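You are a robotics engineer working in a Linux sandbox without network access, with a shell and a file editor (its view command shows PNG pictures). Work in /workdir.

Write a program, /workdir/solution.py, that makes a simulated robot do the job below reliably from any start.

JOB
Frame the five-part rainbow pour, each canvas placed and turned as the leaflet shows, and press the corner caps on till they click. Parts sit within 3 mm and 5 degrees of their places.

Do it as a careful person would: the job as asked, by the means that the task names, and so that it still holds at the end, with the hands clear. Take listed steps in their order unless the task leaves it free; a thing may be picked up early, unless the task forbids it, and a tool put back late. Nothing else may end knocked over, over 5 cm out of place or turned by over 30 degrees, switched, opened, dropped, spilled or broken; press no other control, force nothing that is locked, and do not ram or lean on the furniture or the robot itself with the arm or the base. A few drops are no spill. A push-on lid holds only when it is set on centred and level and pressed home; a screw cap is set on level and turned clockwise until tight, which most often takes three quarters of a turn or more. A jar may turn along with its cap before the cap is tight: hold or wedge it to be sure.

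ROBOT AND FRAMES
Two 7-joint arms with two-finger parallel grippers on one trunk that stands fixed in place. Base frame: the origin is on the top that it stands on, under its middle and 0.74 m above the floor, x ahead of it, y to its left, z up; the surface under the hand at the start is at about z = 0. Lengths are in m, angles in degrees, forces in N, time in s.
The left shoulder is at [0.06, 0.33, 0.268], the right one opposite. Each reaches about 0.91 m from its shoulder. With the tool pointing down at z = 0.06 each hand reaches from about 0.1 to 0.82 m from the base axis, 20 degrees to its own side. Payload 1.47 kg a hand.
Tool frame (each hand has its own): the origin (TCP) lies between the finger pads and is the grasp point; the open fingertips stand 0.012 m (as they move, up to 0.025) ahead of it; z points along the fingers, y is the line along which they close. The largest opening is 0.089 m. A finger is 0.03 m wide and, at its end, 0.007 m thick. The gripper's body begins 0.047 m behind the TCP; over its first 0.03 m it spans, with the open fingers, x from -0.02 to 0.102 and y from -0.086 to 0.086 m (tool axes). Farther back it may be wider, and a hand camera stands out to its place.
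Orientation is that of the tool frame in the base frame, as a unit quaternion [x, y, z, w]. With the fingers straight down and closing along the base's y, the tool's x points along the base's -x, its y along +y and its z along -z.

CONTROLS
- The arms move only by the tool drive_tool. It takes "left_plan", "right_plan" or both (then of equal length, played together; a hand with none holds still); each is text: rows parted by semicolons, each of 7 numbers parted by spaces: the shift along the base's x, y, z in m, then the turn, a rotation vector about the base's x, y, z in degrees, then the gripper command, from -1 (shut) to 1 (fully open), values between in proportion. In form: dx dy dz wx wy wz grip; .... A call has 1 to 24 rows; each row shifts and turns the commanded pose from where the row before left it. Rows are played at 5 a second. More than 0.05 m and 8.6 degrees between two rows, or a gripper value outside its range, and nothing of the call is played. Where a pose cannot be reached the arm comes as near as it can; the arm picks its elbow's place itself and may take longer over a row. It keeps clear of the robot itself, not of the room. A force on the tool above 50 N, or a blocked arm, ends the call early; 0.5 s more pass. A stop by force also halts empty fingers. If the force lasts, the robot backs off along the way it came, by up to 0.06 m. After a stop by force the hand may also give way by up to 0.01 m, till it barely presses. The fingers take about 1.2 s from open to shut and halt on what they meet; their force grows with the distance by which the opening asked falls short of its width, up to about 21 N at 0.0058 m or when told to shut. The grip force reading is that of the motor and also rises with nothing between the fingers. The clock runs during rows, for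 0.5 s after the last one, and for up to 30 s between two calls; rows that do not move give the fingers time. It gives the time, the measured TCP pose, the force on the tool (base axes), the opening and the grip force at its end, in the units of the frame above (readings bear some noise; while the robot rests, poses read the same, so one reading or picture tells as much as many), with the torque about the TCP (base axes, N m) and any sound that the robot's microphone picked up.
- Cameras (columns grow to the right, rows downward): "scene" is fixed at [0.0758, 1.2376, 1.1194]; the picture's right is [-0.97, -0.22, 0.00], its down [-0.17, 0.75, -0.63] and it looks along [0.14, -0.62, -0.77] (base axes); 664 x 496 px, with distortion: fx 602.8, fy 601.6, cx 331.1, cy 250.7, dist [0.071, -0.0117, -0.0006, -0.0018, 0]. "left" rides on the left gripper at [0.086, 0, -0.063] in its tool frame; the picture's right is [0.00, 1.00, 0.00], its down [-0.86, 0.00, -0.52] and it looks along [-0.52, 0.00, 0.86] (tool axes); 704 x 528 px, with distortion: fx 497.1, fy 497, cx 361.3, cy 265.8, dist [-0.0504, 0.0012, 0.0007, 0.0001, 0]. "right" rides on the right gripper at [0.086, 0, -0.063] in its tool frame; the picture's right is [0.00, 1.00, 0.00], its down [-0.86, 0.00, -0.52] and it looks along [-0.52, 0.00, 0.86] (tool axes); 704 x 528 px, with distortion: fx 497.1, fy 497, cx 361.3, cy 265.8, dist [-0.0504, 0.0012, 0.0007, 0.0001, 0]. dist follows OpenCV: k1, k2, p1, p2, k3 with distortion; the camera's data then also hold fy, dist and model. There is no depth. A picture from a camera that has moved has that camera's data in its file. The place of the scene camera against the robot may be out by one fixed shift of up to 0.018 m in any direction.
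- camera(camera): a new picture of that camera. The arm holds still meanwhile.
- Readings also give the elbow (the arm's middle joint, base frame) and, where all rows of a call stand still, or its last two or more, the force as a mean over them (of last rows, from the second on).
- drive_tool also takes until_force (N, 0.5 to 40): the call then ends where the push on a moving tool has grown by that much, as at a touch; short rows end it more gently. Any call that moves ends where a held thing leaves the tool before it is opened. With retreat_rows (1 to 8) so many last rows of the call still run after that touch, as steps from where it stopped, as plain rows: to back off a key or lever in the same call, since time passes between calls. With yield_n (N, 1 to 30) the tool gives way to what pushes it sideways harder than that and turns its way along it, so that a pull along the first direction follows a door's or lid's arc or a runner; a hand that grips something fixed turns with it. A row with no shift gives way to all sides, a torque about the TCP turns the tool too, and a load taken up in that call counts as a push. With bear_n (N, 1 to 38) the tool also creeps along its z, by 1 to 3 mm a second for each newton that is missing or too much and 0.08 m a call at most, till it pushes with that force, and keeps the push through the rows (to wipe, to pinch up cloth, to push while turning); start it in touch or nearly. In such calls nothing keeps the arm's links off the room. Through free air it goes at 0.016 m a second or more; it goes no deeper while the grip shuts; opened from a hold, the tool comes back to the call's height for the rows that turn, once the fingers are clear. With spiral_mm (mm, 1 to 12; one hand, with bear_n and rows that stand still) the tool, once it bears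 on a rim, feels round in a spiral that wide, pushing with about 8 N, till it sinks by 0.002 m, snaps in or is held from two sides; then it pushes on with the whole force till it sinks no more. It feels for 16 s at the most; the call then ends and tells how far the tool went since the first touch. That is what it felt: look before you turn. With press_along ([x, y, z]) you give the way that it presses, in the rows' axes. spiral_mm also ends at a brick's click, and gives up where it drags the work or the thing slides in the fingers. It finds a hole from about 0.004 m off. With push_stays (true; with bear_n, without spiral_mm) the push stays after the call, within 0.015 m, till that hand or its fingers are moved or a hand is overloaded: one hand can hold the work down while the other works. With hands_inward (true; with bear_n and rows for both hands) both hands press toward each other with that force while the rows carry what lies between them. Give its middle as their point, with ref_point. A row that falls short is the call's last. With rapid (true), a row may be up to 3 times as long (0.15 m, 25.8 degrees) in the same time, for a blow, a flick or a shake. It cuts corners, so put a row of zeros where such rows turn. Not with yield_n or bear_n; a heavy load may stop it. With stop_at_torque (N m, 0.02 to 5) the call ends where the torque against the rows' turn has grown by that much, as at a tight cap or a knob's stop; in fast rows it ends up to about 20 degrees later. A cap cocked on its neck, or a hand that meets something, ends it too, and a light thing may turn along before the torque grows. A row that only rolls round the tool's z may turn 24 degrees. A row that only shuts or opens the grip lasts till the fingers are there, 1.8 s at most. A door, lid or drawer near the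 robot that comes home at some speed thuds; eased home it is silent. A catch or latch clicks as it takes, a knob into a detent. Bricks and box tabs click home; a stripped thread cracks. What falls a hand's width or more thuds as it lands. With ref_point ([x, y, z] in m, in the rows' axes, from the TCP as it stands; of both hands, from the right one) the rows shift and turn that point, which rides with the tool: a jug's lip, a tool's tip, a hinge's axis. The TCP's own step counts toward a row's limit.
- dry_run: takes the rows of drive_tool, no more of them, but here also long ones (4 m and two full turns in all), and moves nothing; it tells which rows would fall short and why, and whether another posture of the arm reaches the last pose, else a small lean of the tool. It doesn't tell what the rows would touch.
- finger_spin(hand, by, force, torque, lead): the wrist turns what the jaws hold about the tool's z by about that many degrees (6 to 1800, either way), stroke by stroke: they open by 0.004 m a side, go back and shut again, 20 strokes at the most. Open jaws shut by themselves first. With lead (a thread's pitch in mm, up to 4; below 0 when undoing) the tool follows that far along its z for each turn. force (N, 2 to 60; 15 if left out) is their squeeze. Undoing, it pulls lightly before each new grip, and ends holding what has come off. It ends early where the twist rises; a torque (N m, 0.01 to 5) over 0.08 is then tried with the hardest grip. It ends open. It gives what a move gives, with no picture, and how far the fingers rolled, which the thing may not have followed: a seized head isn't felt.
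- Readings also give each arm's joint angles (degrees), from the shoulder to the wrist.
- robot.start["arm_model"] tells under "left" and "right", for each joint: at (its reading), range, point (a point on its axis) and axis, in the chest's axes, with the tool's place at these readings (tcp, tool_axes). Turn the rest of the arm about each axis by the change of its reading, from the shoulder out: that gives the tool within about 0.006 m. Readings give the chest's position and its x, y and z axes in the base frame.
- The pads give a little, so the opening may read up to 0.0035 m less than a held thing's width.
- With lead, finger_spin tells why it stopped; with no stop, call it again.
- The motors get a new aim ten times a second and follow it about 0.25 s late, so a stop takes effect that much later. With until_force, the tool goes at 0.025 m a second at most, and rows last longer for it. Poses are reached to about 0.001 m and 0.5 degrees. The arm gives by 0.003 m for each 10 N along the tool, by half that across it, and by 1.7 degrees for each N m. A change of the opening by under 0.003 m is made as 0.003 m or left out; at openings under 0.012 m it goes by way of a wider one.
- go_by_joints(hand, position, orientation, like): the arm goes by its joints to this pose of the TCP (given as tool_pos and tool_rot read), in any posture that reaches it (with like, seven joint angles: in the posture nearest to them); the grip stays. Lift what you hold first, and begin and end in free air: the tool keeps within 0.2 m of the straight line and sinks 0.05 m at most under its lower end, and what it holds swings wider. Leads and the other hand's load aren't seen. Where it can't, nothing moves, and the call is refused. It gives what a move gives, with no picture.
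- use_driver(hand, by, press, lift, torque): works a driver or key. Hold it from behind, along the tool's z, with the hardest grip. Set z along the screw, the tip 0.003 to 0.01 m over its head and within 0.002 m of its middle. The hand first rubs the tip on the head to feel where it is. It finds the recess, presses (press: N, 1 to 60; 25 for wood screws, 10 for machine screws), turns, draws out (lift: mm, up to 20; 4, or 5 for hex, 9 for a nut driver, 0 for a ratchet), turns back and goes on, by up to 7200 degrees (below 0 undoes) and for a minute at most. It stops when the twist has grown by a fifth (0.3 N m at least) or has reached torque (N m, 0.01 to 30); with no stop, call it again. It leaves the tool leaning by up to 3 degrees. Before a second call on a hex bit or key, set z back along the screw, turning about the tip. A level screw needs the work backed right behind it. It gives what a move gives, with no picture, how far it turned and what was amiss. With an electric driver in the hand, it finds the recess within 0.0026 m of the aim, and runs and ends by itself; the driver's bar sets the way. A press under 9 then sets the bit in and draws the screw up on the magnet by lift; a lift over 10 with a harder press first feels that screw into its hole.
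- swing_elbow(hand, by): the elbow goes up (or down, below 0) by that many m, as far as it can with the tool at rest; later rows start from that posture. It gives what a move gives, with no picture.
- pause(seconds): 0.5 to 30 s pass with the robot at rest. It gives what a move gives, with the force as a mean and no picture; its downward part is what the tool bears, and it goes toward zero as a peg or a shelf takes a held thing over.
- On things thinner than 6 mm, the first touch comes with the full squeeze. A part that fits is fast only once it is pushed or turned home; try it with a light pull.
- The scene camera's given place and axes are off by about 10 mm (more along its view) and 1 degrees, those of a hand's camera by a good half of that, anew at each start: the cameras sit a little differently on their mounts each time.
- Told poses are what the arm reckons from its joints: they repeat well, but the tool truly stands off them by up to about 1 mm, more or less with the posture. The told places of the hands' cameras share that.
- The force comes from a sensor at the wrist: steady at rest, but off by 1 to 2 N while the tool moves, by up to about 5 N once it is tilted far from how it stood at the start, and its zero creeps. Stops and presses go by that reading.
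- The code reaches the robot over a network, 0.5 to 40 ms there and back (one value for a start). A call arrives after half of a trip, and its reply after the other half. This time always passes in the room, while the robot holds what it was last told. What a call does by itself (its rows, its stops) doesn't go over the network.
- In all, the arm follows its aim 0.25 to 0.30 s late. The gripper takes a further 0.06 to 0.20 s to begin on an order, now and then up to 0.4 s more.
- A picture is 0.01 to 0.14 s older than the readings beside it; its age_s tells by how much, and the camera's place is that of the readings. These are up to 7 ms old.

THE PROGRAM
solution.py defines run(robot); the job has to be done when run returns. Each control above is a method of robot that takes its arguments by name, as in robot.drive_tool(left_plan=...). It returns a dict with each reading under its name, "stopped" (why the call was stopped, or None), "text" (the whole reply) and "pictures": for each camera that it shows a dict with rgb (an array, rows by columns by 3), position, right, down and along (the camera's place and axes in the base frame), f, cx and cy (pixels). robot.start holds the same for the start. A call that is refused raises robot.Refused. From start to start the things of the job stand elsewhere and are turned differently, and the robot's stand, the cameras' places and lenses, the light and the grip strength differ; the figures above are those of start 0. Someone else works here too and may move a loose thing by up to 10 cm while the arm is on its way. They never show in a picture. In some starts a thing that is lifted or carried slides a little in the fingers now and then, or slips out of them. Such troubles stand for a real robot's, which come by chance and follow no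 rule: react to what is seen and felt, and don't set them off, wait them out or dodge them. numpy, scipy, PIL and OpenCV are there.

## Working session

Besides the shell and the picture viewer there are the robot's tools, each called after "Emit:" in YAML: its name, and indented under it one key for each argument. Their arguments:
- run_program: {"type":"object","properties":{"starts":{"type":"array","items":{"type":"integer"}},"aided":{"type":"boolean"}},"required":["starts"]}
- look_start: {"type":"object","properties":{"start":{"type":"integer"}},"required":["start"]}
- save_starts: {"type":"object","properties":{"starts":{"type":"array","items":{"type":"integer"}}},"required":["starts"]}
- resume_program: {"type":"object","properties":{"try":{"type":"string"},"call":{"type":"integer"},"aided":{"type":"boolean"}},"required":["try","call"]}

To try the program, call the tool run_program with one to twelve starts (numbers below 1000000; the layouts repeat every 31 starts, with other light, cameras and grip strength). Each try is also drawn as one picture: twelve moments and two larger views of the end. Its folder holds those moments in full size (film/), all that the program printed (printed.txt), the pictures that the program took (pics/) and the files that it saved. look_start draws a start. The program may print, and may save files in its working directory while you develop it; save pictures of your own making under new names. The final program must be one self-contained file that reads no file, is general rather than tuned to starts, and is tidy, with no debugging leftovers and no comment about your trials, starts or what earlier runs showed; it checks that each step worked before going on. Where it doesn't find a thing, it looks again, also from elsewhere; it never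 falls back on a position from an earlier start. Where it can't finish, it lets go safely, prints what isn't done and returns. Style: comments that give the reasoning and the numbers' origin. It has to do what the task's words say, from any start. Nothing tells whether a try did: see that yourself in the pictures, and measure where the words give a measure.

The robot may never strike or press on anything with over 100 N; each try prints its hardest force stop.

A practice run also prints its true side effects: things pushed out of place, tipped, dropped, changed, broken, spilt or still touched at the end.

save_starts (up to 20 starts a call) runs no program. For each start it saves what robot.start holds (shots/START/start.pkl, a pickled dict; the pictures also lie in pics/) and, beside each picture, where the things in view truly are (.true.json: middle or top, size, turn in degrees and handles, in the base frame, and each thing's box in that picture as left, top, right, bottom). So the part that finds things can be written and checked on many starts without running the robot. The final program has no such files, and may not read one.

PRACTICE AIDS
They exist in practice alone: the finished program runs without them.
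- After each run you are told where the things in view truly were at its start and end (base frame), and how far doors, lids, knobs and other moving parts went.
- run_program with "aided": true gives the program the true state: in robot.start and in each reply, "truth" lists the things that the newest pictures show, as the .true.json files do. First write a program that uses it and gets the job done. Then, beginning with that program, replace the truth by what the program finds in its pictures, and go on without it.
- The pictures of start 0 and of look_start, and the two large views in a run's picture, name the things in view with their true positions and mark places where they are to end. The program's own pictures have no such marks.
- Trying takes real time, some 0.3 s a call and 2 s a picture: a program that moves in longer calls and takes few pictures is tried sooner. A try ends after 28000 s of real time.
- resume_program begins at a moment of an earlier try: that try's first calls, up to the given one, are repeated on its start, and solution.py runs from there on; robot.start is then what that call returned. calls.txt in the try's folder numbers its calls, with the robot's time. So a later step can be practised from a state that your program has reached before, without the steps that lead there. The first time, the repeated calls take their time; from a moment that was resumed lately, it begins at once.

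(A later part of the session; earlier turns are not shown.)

```bash
cd /workdir && ls runs | tail -8 && ls runs/061_start92 | head -30 && cat tmp/sl.sh && wc -l runs/061_start92/*.txt
```

```text
060_start68
060_start81
060_start88
061_start89
061_start90
061_start91
061_start92
061_start93
calls.txt
film
film.png
log.txt
moves.txt
pics
printed.txt
solution.py
states.pkl
v0.pkl
v1.pkl
v10.pkl
v100.pkl
v101.pkl
v102.pkl
v103.pkl
v104.pkl
v105.pkl
v106.pkl
v107.pkl
v108.pkl
v109.pkl
v11.pkl
v110.pkl
v111.pkl
v112.pkl
v113.pkl
v114.pkl
v115.pkl
v116.pkl
#!/bin/sh
grep -v 'alone\|peck\|press\|above\| board [01]\| seat \| hold \| pin \|advance\|match\| down \[\|slid \|wide\|pushed' /workdir/runs/0$1_start$2/log.txt | sed 's/^ *//; s/  */ /g; s/\(\.[0-9]\)[0-9] \([0-9-]\)/\1 \2/g; s/Setback: //; s/ canvas//; s/examined/ex/' | cut -c1-${3:-64} | uniq | tr '\n' '|'; echo; echo
  1408 runs/061_start92/calls.txt
   582 runs/061_start92/log.txt
  1065 runs/061_start92/moves.txt
     3 runs/061_start92/printed.txt
  3058 total
```

```bash
cd /workdir; cat runs/061_start92/printed.txt; head -5 runs/061_start92/moves.txt; head -8 runs/061_start92/calls.txt; grep -n -i 'force\|stop\|blocked' runs/061_start92/moves.txt | grep -v 'until\|None' | head -40 | cut -c1-250
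```

```text
Setback: right arm: stopped (right hand): the held thing left the tool; the commanded pose is now the measured
Setback: left arm: stopped (left hand): the held thing left the tool; the commanded pose is now the measured o
The frame is finished. cpu 323
1 1.0 drive l [0.4142, 0.3214, 0.3353] w 0.0888 g 0.0 F [0.1, -0.4, -0.3]  
2 1.7 drive r [0.3839, -0.0786, 0.335] w 0.0888 g 0.0 F [-0.3, -0.1, -0.1]  
3 4.2 go_by l [0.3803, 0.1827, 0.4315] w 0.0888 g 0.1 F [-0.5, 0.1, 0.1]  
4 5.0 drive l [0.38, 0.1828, 0.4316] w 0.0888 g 0.1 F [-0.5, 0.1, 0.2]  
6 7.0 go_by l [0.2649, 0.3977, 0.4426] w 0.0888 g 0.0 F [-0.4, -0.3, 0.2]  
1 1.0 s drive_tool
2 1.7 s drive_tool
3 4.2 s go_by_joints
4 5.0 s drive_tool
5 5.0 s camera
6 7.0 s go_by_joints
7 7.0 s camera
8 8.7 s go_by_joints
62:87 125.5 drive r [0.2514, 0.1548, 0.0476] w 0.0412 g 12.9 F [-0.2, 0.0, 0.6]  stopped in row 3 (right hand): the force on the tool changed by as muc
102:136 191.3 drive l [0.2675, 0.4264, 0.0495] w 0.0412 g 12.6 F [-0.9, 0.4, 0.1]  stopped in row 4 (left hand): the force on the tool changed by as much
128:168 237.1 drive l [0.2546, 0.2078, 0.0552] w 0.0 g 18.0 F [0.1, 0.2, -0.8]  stopped in row 4 (left hand): the force on the tool changed by as much
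139:184 259.4 drive l [0.1457, 0.6005, 0.0399] w 0.0568 g 0.1 F [0.4, 0.5, -0.4]  stopped in row 5 (left hand): the force on the tool changed by as much
169:226 312.0 drive l [0.2638, 0.3594, 0.0502] w 0.0408 g 13.6 F [-0.1, -0.4, -0.2]  stopped in row 3 (left hand): the force on the tool changed by as much
196:259 364.9 drive l [0.2621, 0.3086, 0.0582] w 0.0 g 16.1 F [0.0, -0.1, -0.7]  stopped in row 4 (left hand): the force on the tool changed by as much
246:333 482.8 drive l [0.2866, 0.2899, 0.0503] w 0.0408 g 13.3 F [0.1, 0.3, -0.3]  stopped in row 3 (left hand): the force on the tool changed by as much
395:524 764.0 go_by l [0.4157, 0.4264, 0.2394] w 0.0884 g 0.0 F [-1.1, -0.1, 3.1]  stopped (left hand): the force on the tool passed its limit at 188 N (
416:549 809.1 go_by l [0.33, 0.5095, 0.1455] w 0.02 g 22.1 F [0.6, 0.6, -0.8]  stopped (left hand): the force on the tool passed its limit at 125 N (
419:553 813.1 drive l [0.3751, 0.5749, 0.0521] w 0.02 g 21.3 F [0.6, 0.4, -1.2]  stopped in row 3 (left hand): the force on the tool changed by as much
429:568 833.6 go_by l [0.3897, 0.6035, 0.174] w 0.0248 g 0.0 F [-0.1, 1.6, 5.3]  stopped (left hand): the force on the tool passed its limit at 62 N (t
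430:569 836.7 go_by l [0.3873, 0.5934, 0.1557] w 0.0248 g 0.1 F [1.8, 1.1, 5.8]  stopped (left hand): the force on the tool passed its limit at 59 N (t
431:570 840.3 go_by l [0.386, 0.5907, 0.1469] w 0.0248 g 0.0 F [-2.4, 0.0, 10.4]  stopped (left hand): the force on the tool passed its limit at 53 N (t
432:571 843.7 go_by l [0.3898, 0.5898, 0.1507] w 0.0248 g 0.1 F [2.9, 1.4, 6.0]  stopped (left hand): the force on the tool passed its limit at 56 N (t
433:572 846.7 go_by l [0.3776, 0.6061, 0.1521] w 0.0248 g 0.0 F [-2.6, 1.5, 11.1]  stopped (left hand): the force on the tool passed its limit at 59 N (t
434:573 848.3 go_by l [0.3635, 0.6113, 0.1531] w 0.0248 g 0.1 F [1.3, 2.1, 5.3]  stopped (left hand): the force on the tool passed its limit at 70 N (t
435:574 851.2 go_by l [0.3702, 0.5999, 0.1544] w 0.0248 g 0.1 F [2.2, 1.4, 4.7]  stopped (left hand): the force on the tool passed its limit at 58 N (t
436:575 852.9 go_by l [0.3842, 0.5902, 0.1515] w 0.0248 g 0.1 F [2.2, 0.3, 4.6]  stopped (left hand): the force on the tool passed its limit at 64 N (t
437:576 856.3 go_by l [0.3797, 0.5858, 0.1456] w 0.0248 g 0.1 F [-1.7, 0.2, 5.7]  stopped (left hand): the force on the tool passed its limit at 50 N (t
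438:577 857.8 go_by l [0.3801, 0.5917, 0.1449] w 0.0248 g 0.2 F [-6.5, -3.1, 8.3]  stopped (left hand): the force on the tool passed its limit at 68 N (t
439:578 860.7 go_by l [0.3977, 0.5891, 0.1467] w 0.0248 g 0.0 F [-1.7, -0.9, 12.2]  stopped (left hand): the force on the tool passed its limit at 52 N (t
440:579 862.1 go_by l [0.3949, 0.5836, 0.1528] w 0.0248 g 0.0 F [2.1, 1.3, 7.2]  stopped (left hand): the force on the tool passed its limit at 60 N (t
441:580 863.5 go_by l [0.3913, 0.5842, 0.1549] w 0.0248 g 0.1 F [3.2, -0.5, 7.5]  stopped (left hand): the force on the tool passed its limit at 59 N (t
442:581 867.9 go_by l [0.3641, 0.5978, 0.1405] w 0.0248 g 0.0 F [-4.5, 1.8, 7.8]  stopped (left hand): the force on the tool passed its limit at 57 N (t
443:582 869.5 go_by l [0.3641, 0.5984, 0.1426] w 0.0248 g 0.0 F [-2.3, 0.1, 6.8]  stopped (left hand): the force on the tool passed its limit at 64 N (t
444:583 870.8 go_by l [0.3643, 0.5955, 0.1431] w 0.0248 g 0.1 F [2.0, -1.3, 0.1]  stopped (left hand): the force on the tool passed its limit at 79 N (t
445:584 873.5 go_by l [0.379, 0.5962, 0.1484] w 0.0248 g 0.0 F [-1.7, 0.3, 5.9]  stopped (left hand): the force on the tool passed its limit at 50 N (t
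528:692 1032.8 drive r [0.3473, -0.0247, 0.0285] w 0.0156 g 22.1 F [0.0, 0.1, 0.6]  stopped in row 5 (right hand): the force on the tool changed by as muc
653:862 1324.1 drive l [0.2495, -0.0468, 0.0285] w 0.016 g 22.2 F [1.0, 0.4, -0.5]  stopped in row 5 (left hand): the force on the tool changed by as much
675:890 1372.5 drive r [0.2918, -0.0152, 0.0285] w 0.0156 g 22.2 F [-0.2, 1.0, 0.9]  stopped in row 5 (right hand): the force on the tool changed by as muc
687:906 1402.0 go_by l [0.3189, 0.5619, 0.1135] w 0.026 g 0.0 F [0.4, -0.2, -1.1]  stopped (left hand): the force on the tool passed its limit at 64 N (t
747:978 1516.0 drive l [0.2503, -0.0258, 0.0277] w 0.0148 g 21.8 F [0.4, 1.2, -0.5]  stopped in row 5 (left hand): the force on the tool changed by as much
755:987 1529.0 drive l [0.3242, -0.0241, 0.0946] w 0.0 g 15.9 F [-0.1, 1.3, -0.5]  stopped in row 6 (left hand): the held thing left the tool; the comman
766:1003 1554.5 drive l [0.3842, 0.045, 0.094] w 0.0 g 18.4 F [0.2, 1.2, -0.6]  stopped in row 5 (left hand): the held thing left the tool; the comman
867:1158 1819.0 drive l [0.2759, 0.0104, 0.0279] w 0.0156 g 22.2 F [0.5, 0.6, 0.0]  stopped in row 5 (left hand): the force on the tool changed by as much
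879:1172 1845.5 drive l [0.2739, -0.0231, 0.0285] w 0.016 g 22.1 F [0.3, 0.7, -0.3]  stopped in row 5 (left hand): the force on the tool changed by as much
912:1216 1928.7 drive l [0.1753, -0.0732, 0.0284] w 0.016 g 22.1 F [0.9, 0.4, 0.2]  stopped in row 5 (left hand): the force on the tool changed by as much
932:1241 1976.0 go_by r [0.2395, 0.0079, 0.0969] w 0.0 g 17.4 F [-0.1, 0.1, 1.5]  stopped (right hand): the held thing left the tool; the commanded pose
987:1306 2084.3 go_by l [0.2219, 0.4705, 0.1271] w 0.0 g 17.3 F [1.5, 1.1, -0.2] thud stopped (left hand): the held thing left the tool; the commanded pose 
1025:1356 2170.2 drive l [0.3004, 0.673, 0.0284] w 0.0156 g 22.1 F [0.6, 0.5, 0.4]  stopped in row 5 (left hand): the force on the tool changed by as much
```

```bash
cd /workdir && cat src/50_arm.py
```

```text
# ---------------------------------------------------------------- moving an arm

# Postures of rest: folded up on the arm's outer side; and turned on round to the back, which
# takes its shoulder out of the way as well.
ASIDE, AWAY = (85, -44, 0, 163, 0, 61, 0), (154, -22, 0, 158, 0, 50, 90)
HANDY = 0.4  # the distance from its shoulder at which a hand works most freely


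class Setback(Exception):
    """A step did not go as planned. The job looks at how things stand and tries anew."""


class Arm:
    """One arm with its gripper and camera."""

    def __init__(self, robot, side, room, readings):
        self.robot, self.side, self.room, self.readings = robot, side, room, readings
        self.chain = Chain(side)
        self.other = None
        self.mount, self.calibrated = MOUNT, False
        self.aim, self.opening = self.pose, self.width  # as last commanded
        self.part, self.hold = None, None  # what it holds, and its pose in the tool's frame
        self.clicks = 0  # heard during this arm's moves
        self.refused = []  # postures that the robot would not take

    def read(self, name):
        return np.array(self.readings[f"{self.side}_{name}"], float)

    @property
    def pose(self):
        return pose(self.read("tool_pos"), Rotation.from_quat(self.read("tool_rot")).as_matrix())

    @property
    def posture(self):
        return self.read("joint angles") * DEG * self.chain.signs

    @property
    def width(self):
        return float(np.clip(self.read("grip_width"), 0, OPEN))

    @property
    def holds(self):
        """Whether the fingers press on something; open in the air, they read 0.2 N at most."""
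        return self.width > 0.005 and self.read("grip_force") > 0.5

    def distance(self, points):
        """Of points from the shoulder, on the level."""
        return norm((points - self.chain.shoulder)[..., :2])

    def balls(self):
        return self.chain.balls(self.posture, self.width)

    def planner(self, opening=None, shape=None, hold=None, other_rests=None):
        """A planner for things as they are, or as they will be with another opening and load,
        or with the other arm in a posture of rest."""
        if shape is None and self.part:
            shape, hold = self.part.shape, self.hold
        load = () if shape is None else carry(hold, shape.rim(0.025, 0))
        other = (self.other.balls() if other_rests is None
                 else self.other.chain.balls(self.other.rest(other_rests), OPEN))
        return Planner(self.chain, self.room, other, self.width if opening is None else opening,
                       load, self.refused)

    def rest(self, where):
        return DEG * np.array([where[0] * self.chain.outward, *where[1:]])

    def call(self, control, **arguments):
        reply = getattr(self.robot, control)(**arguments)
        self.readings.update(reply)
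        self.clicks += any(word in str(reply.get("heard")) for word in ("snap", "click"))
        if reply["stopped"]:
            self.aim = self.pose
        return reply["stopped"] or ""

    def reach(self, goal, move):
        """Make a move and check where it ended. Tells whether an expected touch ended it."""
        for _ in range(6):
            stop = move()
            if "left the tool" not in stop or not self.holds:  # a light hold can read as lost
                break
        if "as much as was asked" in stop:
            return True
        shift, turn = between(self.pose, goal)
        give = 1.2 * MM * norm(self.read("force"))  # stretched out, the arm yields 1 mm a newton
        if not stop and (norm(shift) > 4 * MM + give or norm(turn) > 4 * DEG):
            self.aim, stop = self.pose, "it fell short of its aim"
            self.refused.append(self.posture)
        if stop:
            raise Setback(f"{self.side} arm: {stop}")
        self.aim = goal
        return False

    def travel(self, posture, tool=None, shunned=None):
        """Go to a posture on a free path. The other arm makes way first if it is in that path."""
        other = self.other
        for rest in (None,) if other.part else (ASIDE, AWAY):
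            planner = self.planner(other_rests=rest)
            if rest == ASIDE and any(planner.passes_other([q, q]) for q in (self.posture, posture)):
                continue
            path = planner.path(self.posture, posture)
            if path:
                break
        resting = rest is None or np.abs(other.posture - other.rest(rest)).max() < 8 * DEG
        if path and not resting and self.planner().passes_other(path):
            other.follow(other.planner().path(other.posture, other.rest(rest)) or [])
            path = self.planner().path(self.posture, posture)
        try:
            if path is None:
                raise Setback(f"the {self.side} arm has no free path")
            self.follow(self.planner().skirt(path, shunned) if shunned else path, tool)
        except Setback as setback:
            if "left the tool" not in str(setback):
                self.refused.append(posture)
            raise

    def follow(self, path, tool=None):
        for a, b in zip(path, path[1:]):
            self.leg(a, b, tool if b is path[-1] else None)

    def leg(self, a, b, tool=None):
        """Run the joints straight from a to b.

        The move is halved till the tool bulges by under 45 mm, which go_by_joints takes as it is;
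        with a load, also till it is short and so stays slow. Where that call finds it too tight,
        rows do it bit by bit; they have a guard of their own.
        """
        goal = self.chain.tool(b) if tool is None else tool
        ends = self.chain.links(np.array([a, (a + b) / 2, b]))[-1][0]
        bulge = norm((ends[1] - (ends[0] + ends[2]) / 2) * (0.3, 0.3, 1))
        if bulge < 0.045 and not (self.part and norm(ends[2] - ends[0]) > 0.15):
            try:
                return self.reach(goal, functools.partial(
                    self.call, "go_by_joints", hand=self.side, position=goal[:3, 3].tolist(),
                    orientation=Rotation.from_matrix(goal[:3, :3]).as_quat().tolist(),
                    like=(b * self.chain.signs / DEG).tolist()))
            except self.robot.Refused:
                if np.abs(self.posture - a).max() > 25 * DEG:
                    raise Setback(f"the {self.side} arm has strayed from its path") from None
                if np.abs(b - a).max() < 12 * DEG:
                    return self.drive(goal)
        self.leg(a, (a + b) / 2)
        return self.leg((a + b) / 2, b, tool)

    def play(self, goals=(), step=1, still=0, **options):
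        """Rows of about `step` (a call takes 24) that lead from pose to pose, then still ones."""
        rows = []
        for start, goal in zip([self.aim, *goals], goals):
            shift, turn = between(start, goal)
            count = int(np.clip(np.ceil(max(norm(shift) / step, norm(turn) / (8 * DEG))), 1, 11))
            rows += [np.append(shift, turn / DEG) / count] * count
        grip = np.clip(2 * self.opening / OPEN - 1, -1, 1)
        plan = "; ".join(" ".join(f"{v:.6f}" for v in (*row, grip))
                         for row in rows + [np.zeros(6)] * still)
        return self.call("drive_tool", **{f"{self.side}_plan": plan}, **options)

    def drive(self, *goals, step=0.02, **options):
        return self.reach(goals[-1], lambda: self.play(goals, step, **options))

    def withdraw(self):
        """Straight up past the neighbouring parts, and on to where the hand came down from."""
        self.drive(raised(self.aim, 0.025), over(self.aim))

    def weigh(self, *goals, step=0.004):
        """Move, stand still, and return the steady force and torque."""
        self.drive(*goals, step=step, still=2)
        return np.append(self.read("force"), self.read("wrist_torque"))

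    def line_up(self, goal):
        """Weigh at a pose that is met as closely as the arm can: its aim goes in steps of 1 mm."""
        for _ in range(3):
            load = self.weigh(goal)
            miss = self.pose[:3, 3] - goal[:3, 3]
            if np.abs(miss).max() < 0.6 * MM:
                break
            self.aim = pose(miss - np.clip(miss, -0.3 * MM, 0.3 * MM)) @ goal
        return load

    def feel(self, goal, force):
        """Move straight toward a pose, and tell whether a touch ended the move first."""
        return self.drive(goal, step=0.005, until_force=force)

    def grip(self, opening):
        if abs(opening - self.opening) > 0.1 * MM:
            self.opening = opening
            for _ in range(4):  # a first light touch that comes and goes ends the call early
                if not self.play(still=1):
                    break

    def look(self):
        return View(self.robot.camera(camera=self.side)["pictures"][self.side], self)

    def viewpoint(self, points, distance, headings, tilts=(31, 15, 0, 48, -14)):
        """Cost, posture and pose of the best place to see the points from, or None.

        A heading is the way from the TCP to its camera. The tool is tilted about the line along
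        which it closes; at 31 degrees the camera looks straight down.
        """
        planner, middle, offers = self.planner(OPEN, other_rests=ASIDE), np.mean(points, 0), []
        for heading, tilt, far in itertools.product(headings, tilts, (1, 0.8, 1.25)):
            camera = pose(turn=rot(2, heading + np.pi) @ rot(1, tilt * DEG) @ FINGERS_DOWN) @ MOUNT
            # The aim lies a little above the picture's middle, away from the fingers.
            camera[:3, 3] = middle - far * distance * camera[:3, :3] @ (0, -0.12, 1)
            x, y, z = carry(inv(camera), points).T
            framed = (np.abs(x) < np.where(y > 0.1 * z, 0.26, 0.64) * z) & (np.abs(y) < 0.48 * z)
            rays = np.linspace(points, camera[:3, 3], 24)[1:]
            blocked = (self.room.gaps(rays, unknown=False).min(0) < 0.004) | (
                norm(rays[..., None, :] - planner.other) < RADII + 0.015).any((0, 2)) | (
                norm(rays - self.chain.shoulder) < 0.08).any(0)
            missed = np.mean(~framed | blocked)
            if missed < 0.7:
                offers.append((10 * missed + 2 * (missed > 0) + (abs(tilt - 28) / 35) ** 2
                               + 2 * abs(far - 1), camera @ inv(MOUNT)))
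        best = None
        for cost, tool in sorted(offers, key=first):
            if best and cost > best[0]:
                break
            posture = planner.posture(tool, CARRY_HEIGHT + 0.01, ROOMY + 0.01)
            if posture is not None and strain(posture) < 2:  # no picture is worth a flipped wrist
                cost += 0.6 * strain(posture) + 0.15 * np.abs(posture - self.posture).max()
                if best is None or cost < best[0]:
                    best = cost, posture, tool
        return best
```

```bash
cd /workdir && sed -n '388,450p' runs/061_start92/moves.txt | cut -c1-120; sed -n '395p;416p;429p' runs/061_start92/moves.txt; sed -n '680,690p' runs/061_start92/moves.txt | cut -c1-120
```

```text
516 752.1 go_by l [0.4919, 0.2377, 0.1526] w 0.0179 g 22.2 F [0.0, 0.8, -0.8]  
517 753.5 go_by l [0.4434, 0.3348, 0.1451] w 0.0179 g 22.0 F [0.4, 0.0, -0.6]  
518 754.9 go_by l [0.3743, 0.4088, 0.1309] w 0.0179 g 21.9 F [0.9, 0.2, -0.4]  
519 756.3 go_by l [0.2927, 0.4564, 0.111] w 0.0179 g 21.4 F [0.5, 0.4, -1.2]  
520 758.0 drive l [0.2924, 0.4575, 0.1115] w 0.022 g 0.0 F [0.9, 0.7, -0.6]  
521 760.5 go_by l [0.3509, 0.3507, 0.4317] w 0.022 g 0.0 F [0.8, 0.5, -0.8]  
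522 762.3 drive l [0.3512, 0.3507, 0.4315] w 0.0884 g 0.1 F [0.6, 0.6, -0.9]  
524 764.0 go_by l [0.4157, 0.4264, 0.2394] w 0.0884 g 0.0 F [-1.1, -0.1, 3.1]  stopped (left hand): the force on the too
525 769.1 go_by l [0.0812, 0.5759, 0.1697] w 0.0884 g 0.1 F [0.7, 0.2, -0.5]  
526 772.5 go_by r [0.1259, -0.563, 0.0952] w 0.0224 g 0.2 F [-0.3, -0.2, 0.3]  
527 774.4 go_by r [0.3085, -0.2927, 0.1036] w 0.0224 g 0.1 F [-0.4, -0.2, 0.2]  
528 776.1 go_by r [0.1868, -0.1485, 0.2048] w 0.0224 g 0.1 F [-0.4, -0.3, 0.4]  
529 777.8 go_by r [0.3564, 0.1185, 0.2491] w 0.0224 g 0.0 F [-0.4, -0.1, 0.3]  
530 779.5 go_by r [0.3484, 0.4014, 0.1693] w 0.0224 g 0.1 F [-0.4, 0.1, 0.0]  
531 781.3 drive r [0.3493, 0.4017, 0.1697] w 0.0884 g 0.0 F [-0.2, -0.2, 0.3]  
533 783.2 go_by l [0.286, 0.543, 0.2117] w 0.0884 g 0.1 F [0.2, 0.1, -1.0]  
535 786.5 go_by r [0.5048, 0.0254, 0.2844] w 0.0884 g 0.0 F [-0.6, -0.2, -0.1]  
536 788.1 go_by r [0.3636, -0.4083, 0.2619] w 0.0884 g 0.1 F [-0.3, 0.0, -0.1]  
537 790.2 go_by r [0.2085, -0.4652, 0.1807] w 0.0884 g 0.2 F [-0.4, -0.5, 0.3]  
538 791.5 go_by r [0.0815, -0.5761, 0.1705] w 0.0884 g 0.0 F [-0.2, -0.6, 0.5]  
539 793.9 go_by l [0.3184, 0.5111, 0.211] w 0.0884 g 0.2 F [0.5, 0.4, -0.7]  
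541 797.2 drive l [0.3183, 0.5113, 0.2109] w 0.0256 g 0.0 F [0.6, 0.5, -0.8]  
542 801.3 go_by l [0.2817, 0.5107, 0.1021] w 0.0256 g 0.0 F [0.4, 0.4, -0.6]  
544 802.5 drive l [0.2817, 0.5105, 0.0621] w 0.0256 g 0.0 F [0.3, 0.5, -0.7]  
545 804.1 drive l [0.2817, 0.5107, 0.0366] w 0.0256 g 0.1 F [0.4, 0.4, -0.5]  
546 805.2 drive l [0.2816, 0.5107, 0.0373] w 0.02 g 21.8 F [0.5, 0.4, -0.5]  
547 806.6 drive l [0.2817, 0.5109, 0.1026] w 0.02 g 22.4 F [0.7, 0.1, -1.0]  
548 807.7 go_by l [0.2819, 0.5117, 0.1526] w 0.02 g 22.1 F [0.6, 0.1, -1.4]  
549 809.1 go_by l [0.33, 0.5095, 0.1455] w 0.02 g 22.1 F [0.6, 0.6, -0.8]  stopped (left hand): the force on the tool pa
550 810.7 go_by l [0.3747, 0.5754, 0.1022] w 0.02 g 21.4 F [0.1, -0.3, -1.0]  
552 811.9 drive l [0.3746, 0.5742, 0.0579] w 0.02 g 21.3 F [0.8, 0.4, -0.9]  
553 813.1 drive l [0.3751, 0.5749, 0.0521] w 0.02 g 21.3 F [0.6, 0.4, -1.2]  stopped in row 3 (left hand): the force on 
554 814.1 drive l [0.3752, 0.5749, 0.0522] w 0.0252 g 0.0 F [0.7, -0.1, -0.7]  
555 815.6 drive l [0.3746, 0.5747, 0.1181] w 0.0252 g 0.1 F [1.0, 0.4, -0.8]  
556 816.7 go_by l [0.3746, 0.5748, 0.1019] w 0.0252 g 0.0 F [0.8, 0.6, -0.4]  
558 819.9 go_by l [0.3799, 0.457, 0.4315] w 0.0252 g 0.1 F [1.1, 0.3, -1.1]  
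559 821.6 drive l [0.3798, 0.4573, 0.4315] w 0.0888 g 0.0 F [1.0, 0.3, -1.2]  
561 823.8 go_by l [0.4418, 0.4659, 0.1691] w 0.0888 g 0.1 F [0.4, 0.7, -0.6]  
563 825.6 go_by l [0.3455, 0.5757, 0.2116] w 0.0888 g 0.2 F [0.8, -0.7, 0.2]  
565 828.2 go_by l [0.3782, 0.6075, 0.2112] w 0.0888 g 0.0 F [0.7, 0.5, -0.9]  
567 831.6 drive l [0.3782, 0.6076, 0.2112] w 0.0248 g 0.0 F [0.7, 0.5, -0.9]  
568 833.6 go_by l [0.3897, 0.6035, 0.174] w 0.0248 g 0.0 F [-0.1, 1.6, 5.3]  stopped (left hand): the force on the tool 
569 836.7 go_by l [0.3873, 0.5934, 0.1557] w 0.0248 g 0.1 F [1.8, 1.1, 5.8]  stopped (left hand): the force on the tool 
570 840.3 go_by l [0.386, 0.5907, 0.1469] w 0.0248 g 0.0 F [-2.4, 0.0, 10.4]  stopped (left hand): the force on the tool
571 843.7 go_by l [0.3898, 0.5898, 0.1507] w 0.0248 g 0.1 F [2.9, 1.4, 6.0]  stopped (left hand): the force on the tool 
572 846.7 go_by l [0.3776, 0.6061, 0.1521] w 0.0248 g 0.0 F [-2.6, 1.5, 11.1]  stopped (left hand): the force on the too
573 848.3 go_by l [0.3635, 0.6113, 0.1531] w 0.0248 g 0.1 F [1.3, 2.1, 5.3]  stopped (left hand): the force on the tool 
574 851.2 go_by l [0.3702, 0.5999, 0.1544] w 0.0248 g 0.1 F [2.2, 1.4, 4.7]  stopped (left hand): the force on the tool 
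575 852.9 go_by l [0.3842, 0.5902, 0.1515] w 0.0248 g 0.1 F [2.2, 0.3, 4.6]  stopped (left hand): the force on the tool 
576 856.3 go_by l [0.3797, 0.5858, 0.1456] w 0.0248 g 0.1 F [-1.7, 0.2, 5.7]  stopped (left hand): the force on the tool
577 857.8 go_by l [0.3801, 0.5917, 0.1449] w 0.0248 g 0.2 F [-6.5, -3.1, 8.3]  stopped (left hand): the force on the too
578 860.7 go_by l [0.3977, 0.5891, 0.1467] w 0.0248 g 0.0 F [-1.7, -0.9, 12.2]  stopped (left hand): the force on the to
579 862.1 go_by l [0.3949, 0.5836, 0.1528] w 0.0248 g 0.0 F [2.1, 1.3, 7.2]  stopped (left hand): the force on the tool 
580 863.5 go_by l [0.3913, 0.5842, 0.1549] w 0.0248 g 0.1 F [3.2, -0.5, 7.5]  stopped (left hand): the force on the tool
581 867.9 go_by l [0.3641, 0.5978, 0.1405] w 0.0248 g 0.0 F [-4.5, 1.8, 7.8]  stopped (left hand): the force on the tool
582 869.5 go_by l [0.3641, 0.5984, 0.1426] w 0.0248 g 0.0 F [-2.3, 0.1, 6.8]  stopped (left hand): the force on the tool
583 870.8 go_by l [0.3643, 0.5955, 0.1431] w 0.0248 g 0.1 F [2.0, -1.3, 0.1]  stopped (left hand): the force on the tool
584 873.5 go_by l [0.379, 0.5962, 0.1484] w 0.0248 g 0.0 F [-1.7, 0.3, 5.9]  stopped (left hand): the force on the tool 
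585 876.9 go_by l [0.3828, 0.5723, 0.102] w 0.0248 g 0.0 F [1.2, 0.2, -0.6]  
587 880.3 go_by l [0.38, 0.4573, 0.432] w 0.0248 g 0.1 F [0.7, 0.4, -1.5]  
588 882.2 drive l [0.3801, 0.4572, 0.4316] w 0.0888 g 0.1 F [0.5, 0.3, -0.8]  
590 884.2 go_by l [0.2419, 0.5535, 0.169] w 0.0888 g 0.1 F [0.5, 0.5, -0.6]  
592 886.8 go_by l [0.1474, 0.6629, 0.2108] w 0.0888 g 0.2 F [0.5, 0.5, -1.4]  
524 764.0 go_by l [0.4157, 0.4264, 0.2394] w 0.0884 g 0.0 F [-1.1, -0.1, 3.1]  stopped (left hand): the force on the tool passed its limit at 188 N (
549 809.1 go_by l [0.33, 0.5095, 0.1455] w 0.02 g 22.1 F [0.6, 0.6, -0.8]  stopped (left hand): the force on the tool passed its limit at 125 N (
568 833.6 go_by l [0.3897, 0.6035, 0.174] w 0.0248 g 0.0 F [-0.1, 1.6, 5.3]  stopped (left hand): the force on the tool passed its limit at 62 N (t
896 1381.6 go_by r [0.2558, -0.0325, 0.0999] w 0.0888 g 0.0 F [-0.1, 1.0, 0.2]  
898 1382.8 go_by r [0.2652, -0.0276, 0.1042] w 0.0888 g 0.1 F [-0.2, 1.1, 0.5]  
900 1385.9 go_by r [0.3032, -0.037, 0.104] w 0.0888 g 0.1 F [-0.2, 0.9, 0.2]  
902 1393.5 drive l [-0.194, 0.4537, 0.1132] w 0.026 g 0.0 F [0.2, 0.4, -0.9]  
903 1396.8 go_by r [0.2205, -0.4494, 0.2334] w 0.0888 g 0.1 F [-0.1, 1.3, 0.1]  
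904 1398.1 go_by r [0.0813, -0.5757, 0.1699] w 0.0888 g 0.0 F [-0.2, 1.2, 0.5]  
905 1400.9 go_by l [0.2869, 0.5922, 0.1089] w 0.026 g 0.1 F [0.1, 0.7, -0.2]  
906 1402.0 go_by l [0.3189, 0.5619, 0.1135] w 0.026 g 0.0 F [0.4, -0.2, -1.1]  stopped (left hand): the force on the too
907 1406.0 drive r [0.0812, -0.5758, 0.1698] w 0.0256 g 0.0 F [-0.2, 0.9, 0.4]  
908 1408.9 go_by r [0.1984, -0.3689, 0.0918] w 0.0256 g 0.0 F [-0.3, 1.0, 0.2]  
909 1410.5 go_by r [0.2865, -0.0094, 0.0927] w 0.0256 g 0.1 F [-0.1, 1.4, 0.4]  
```

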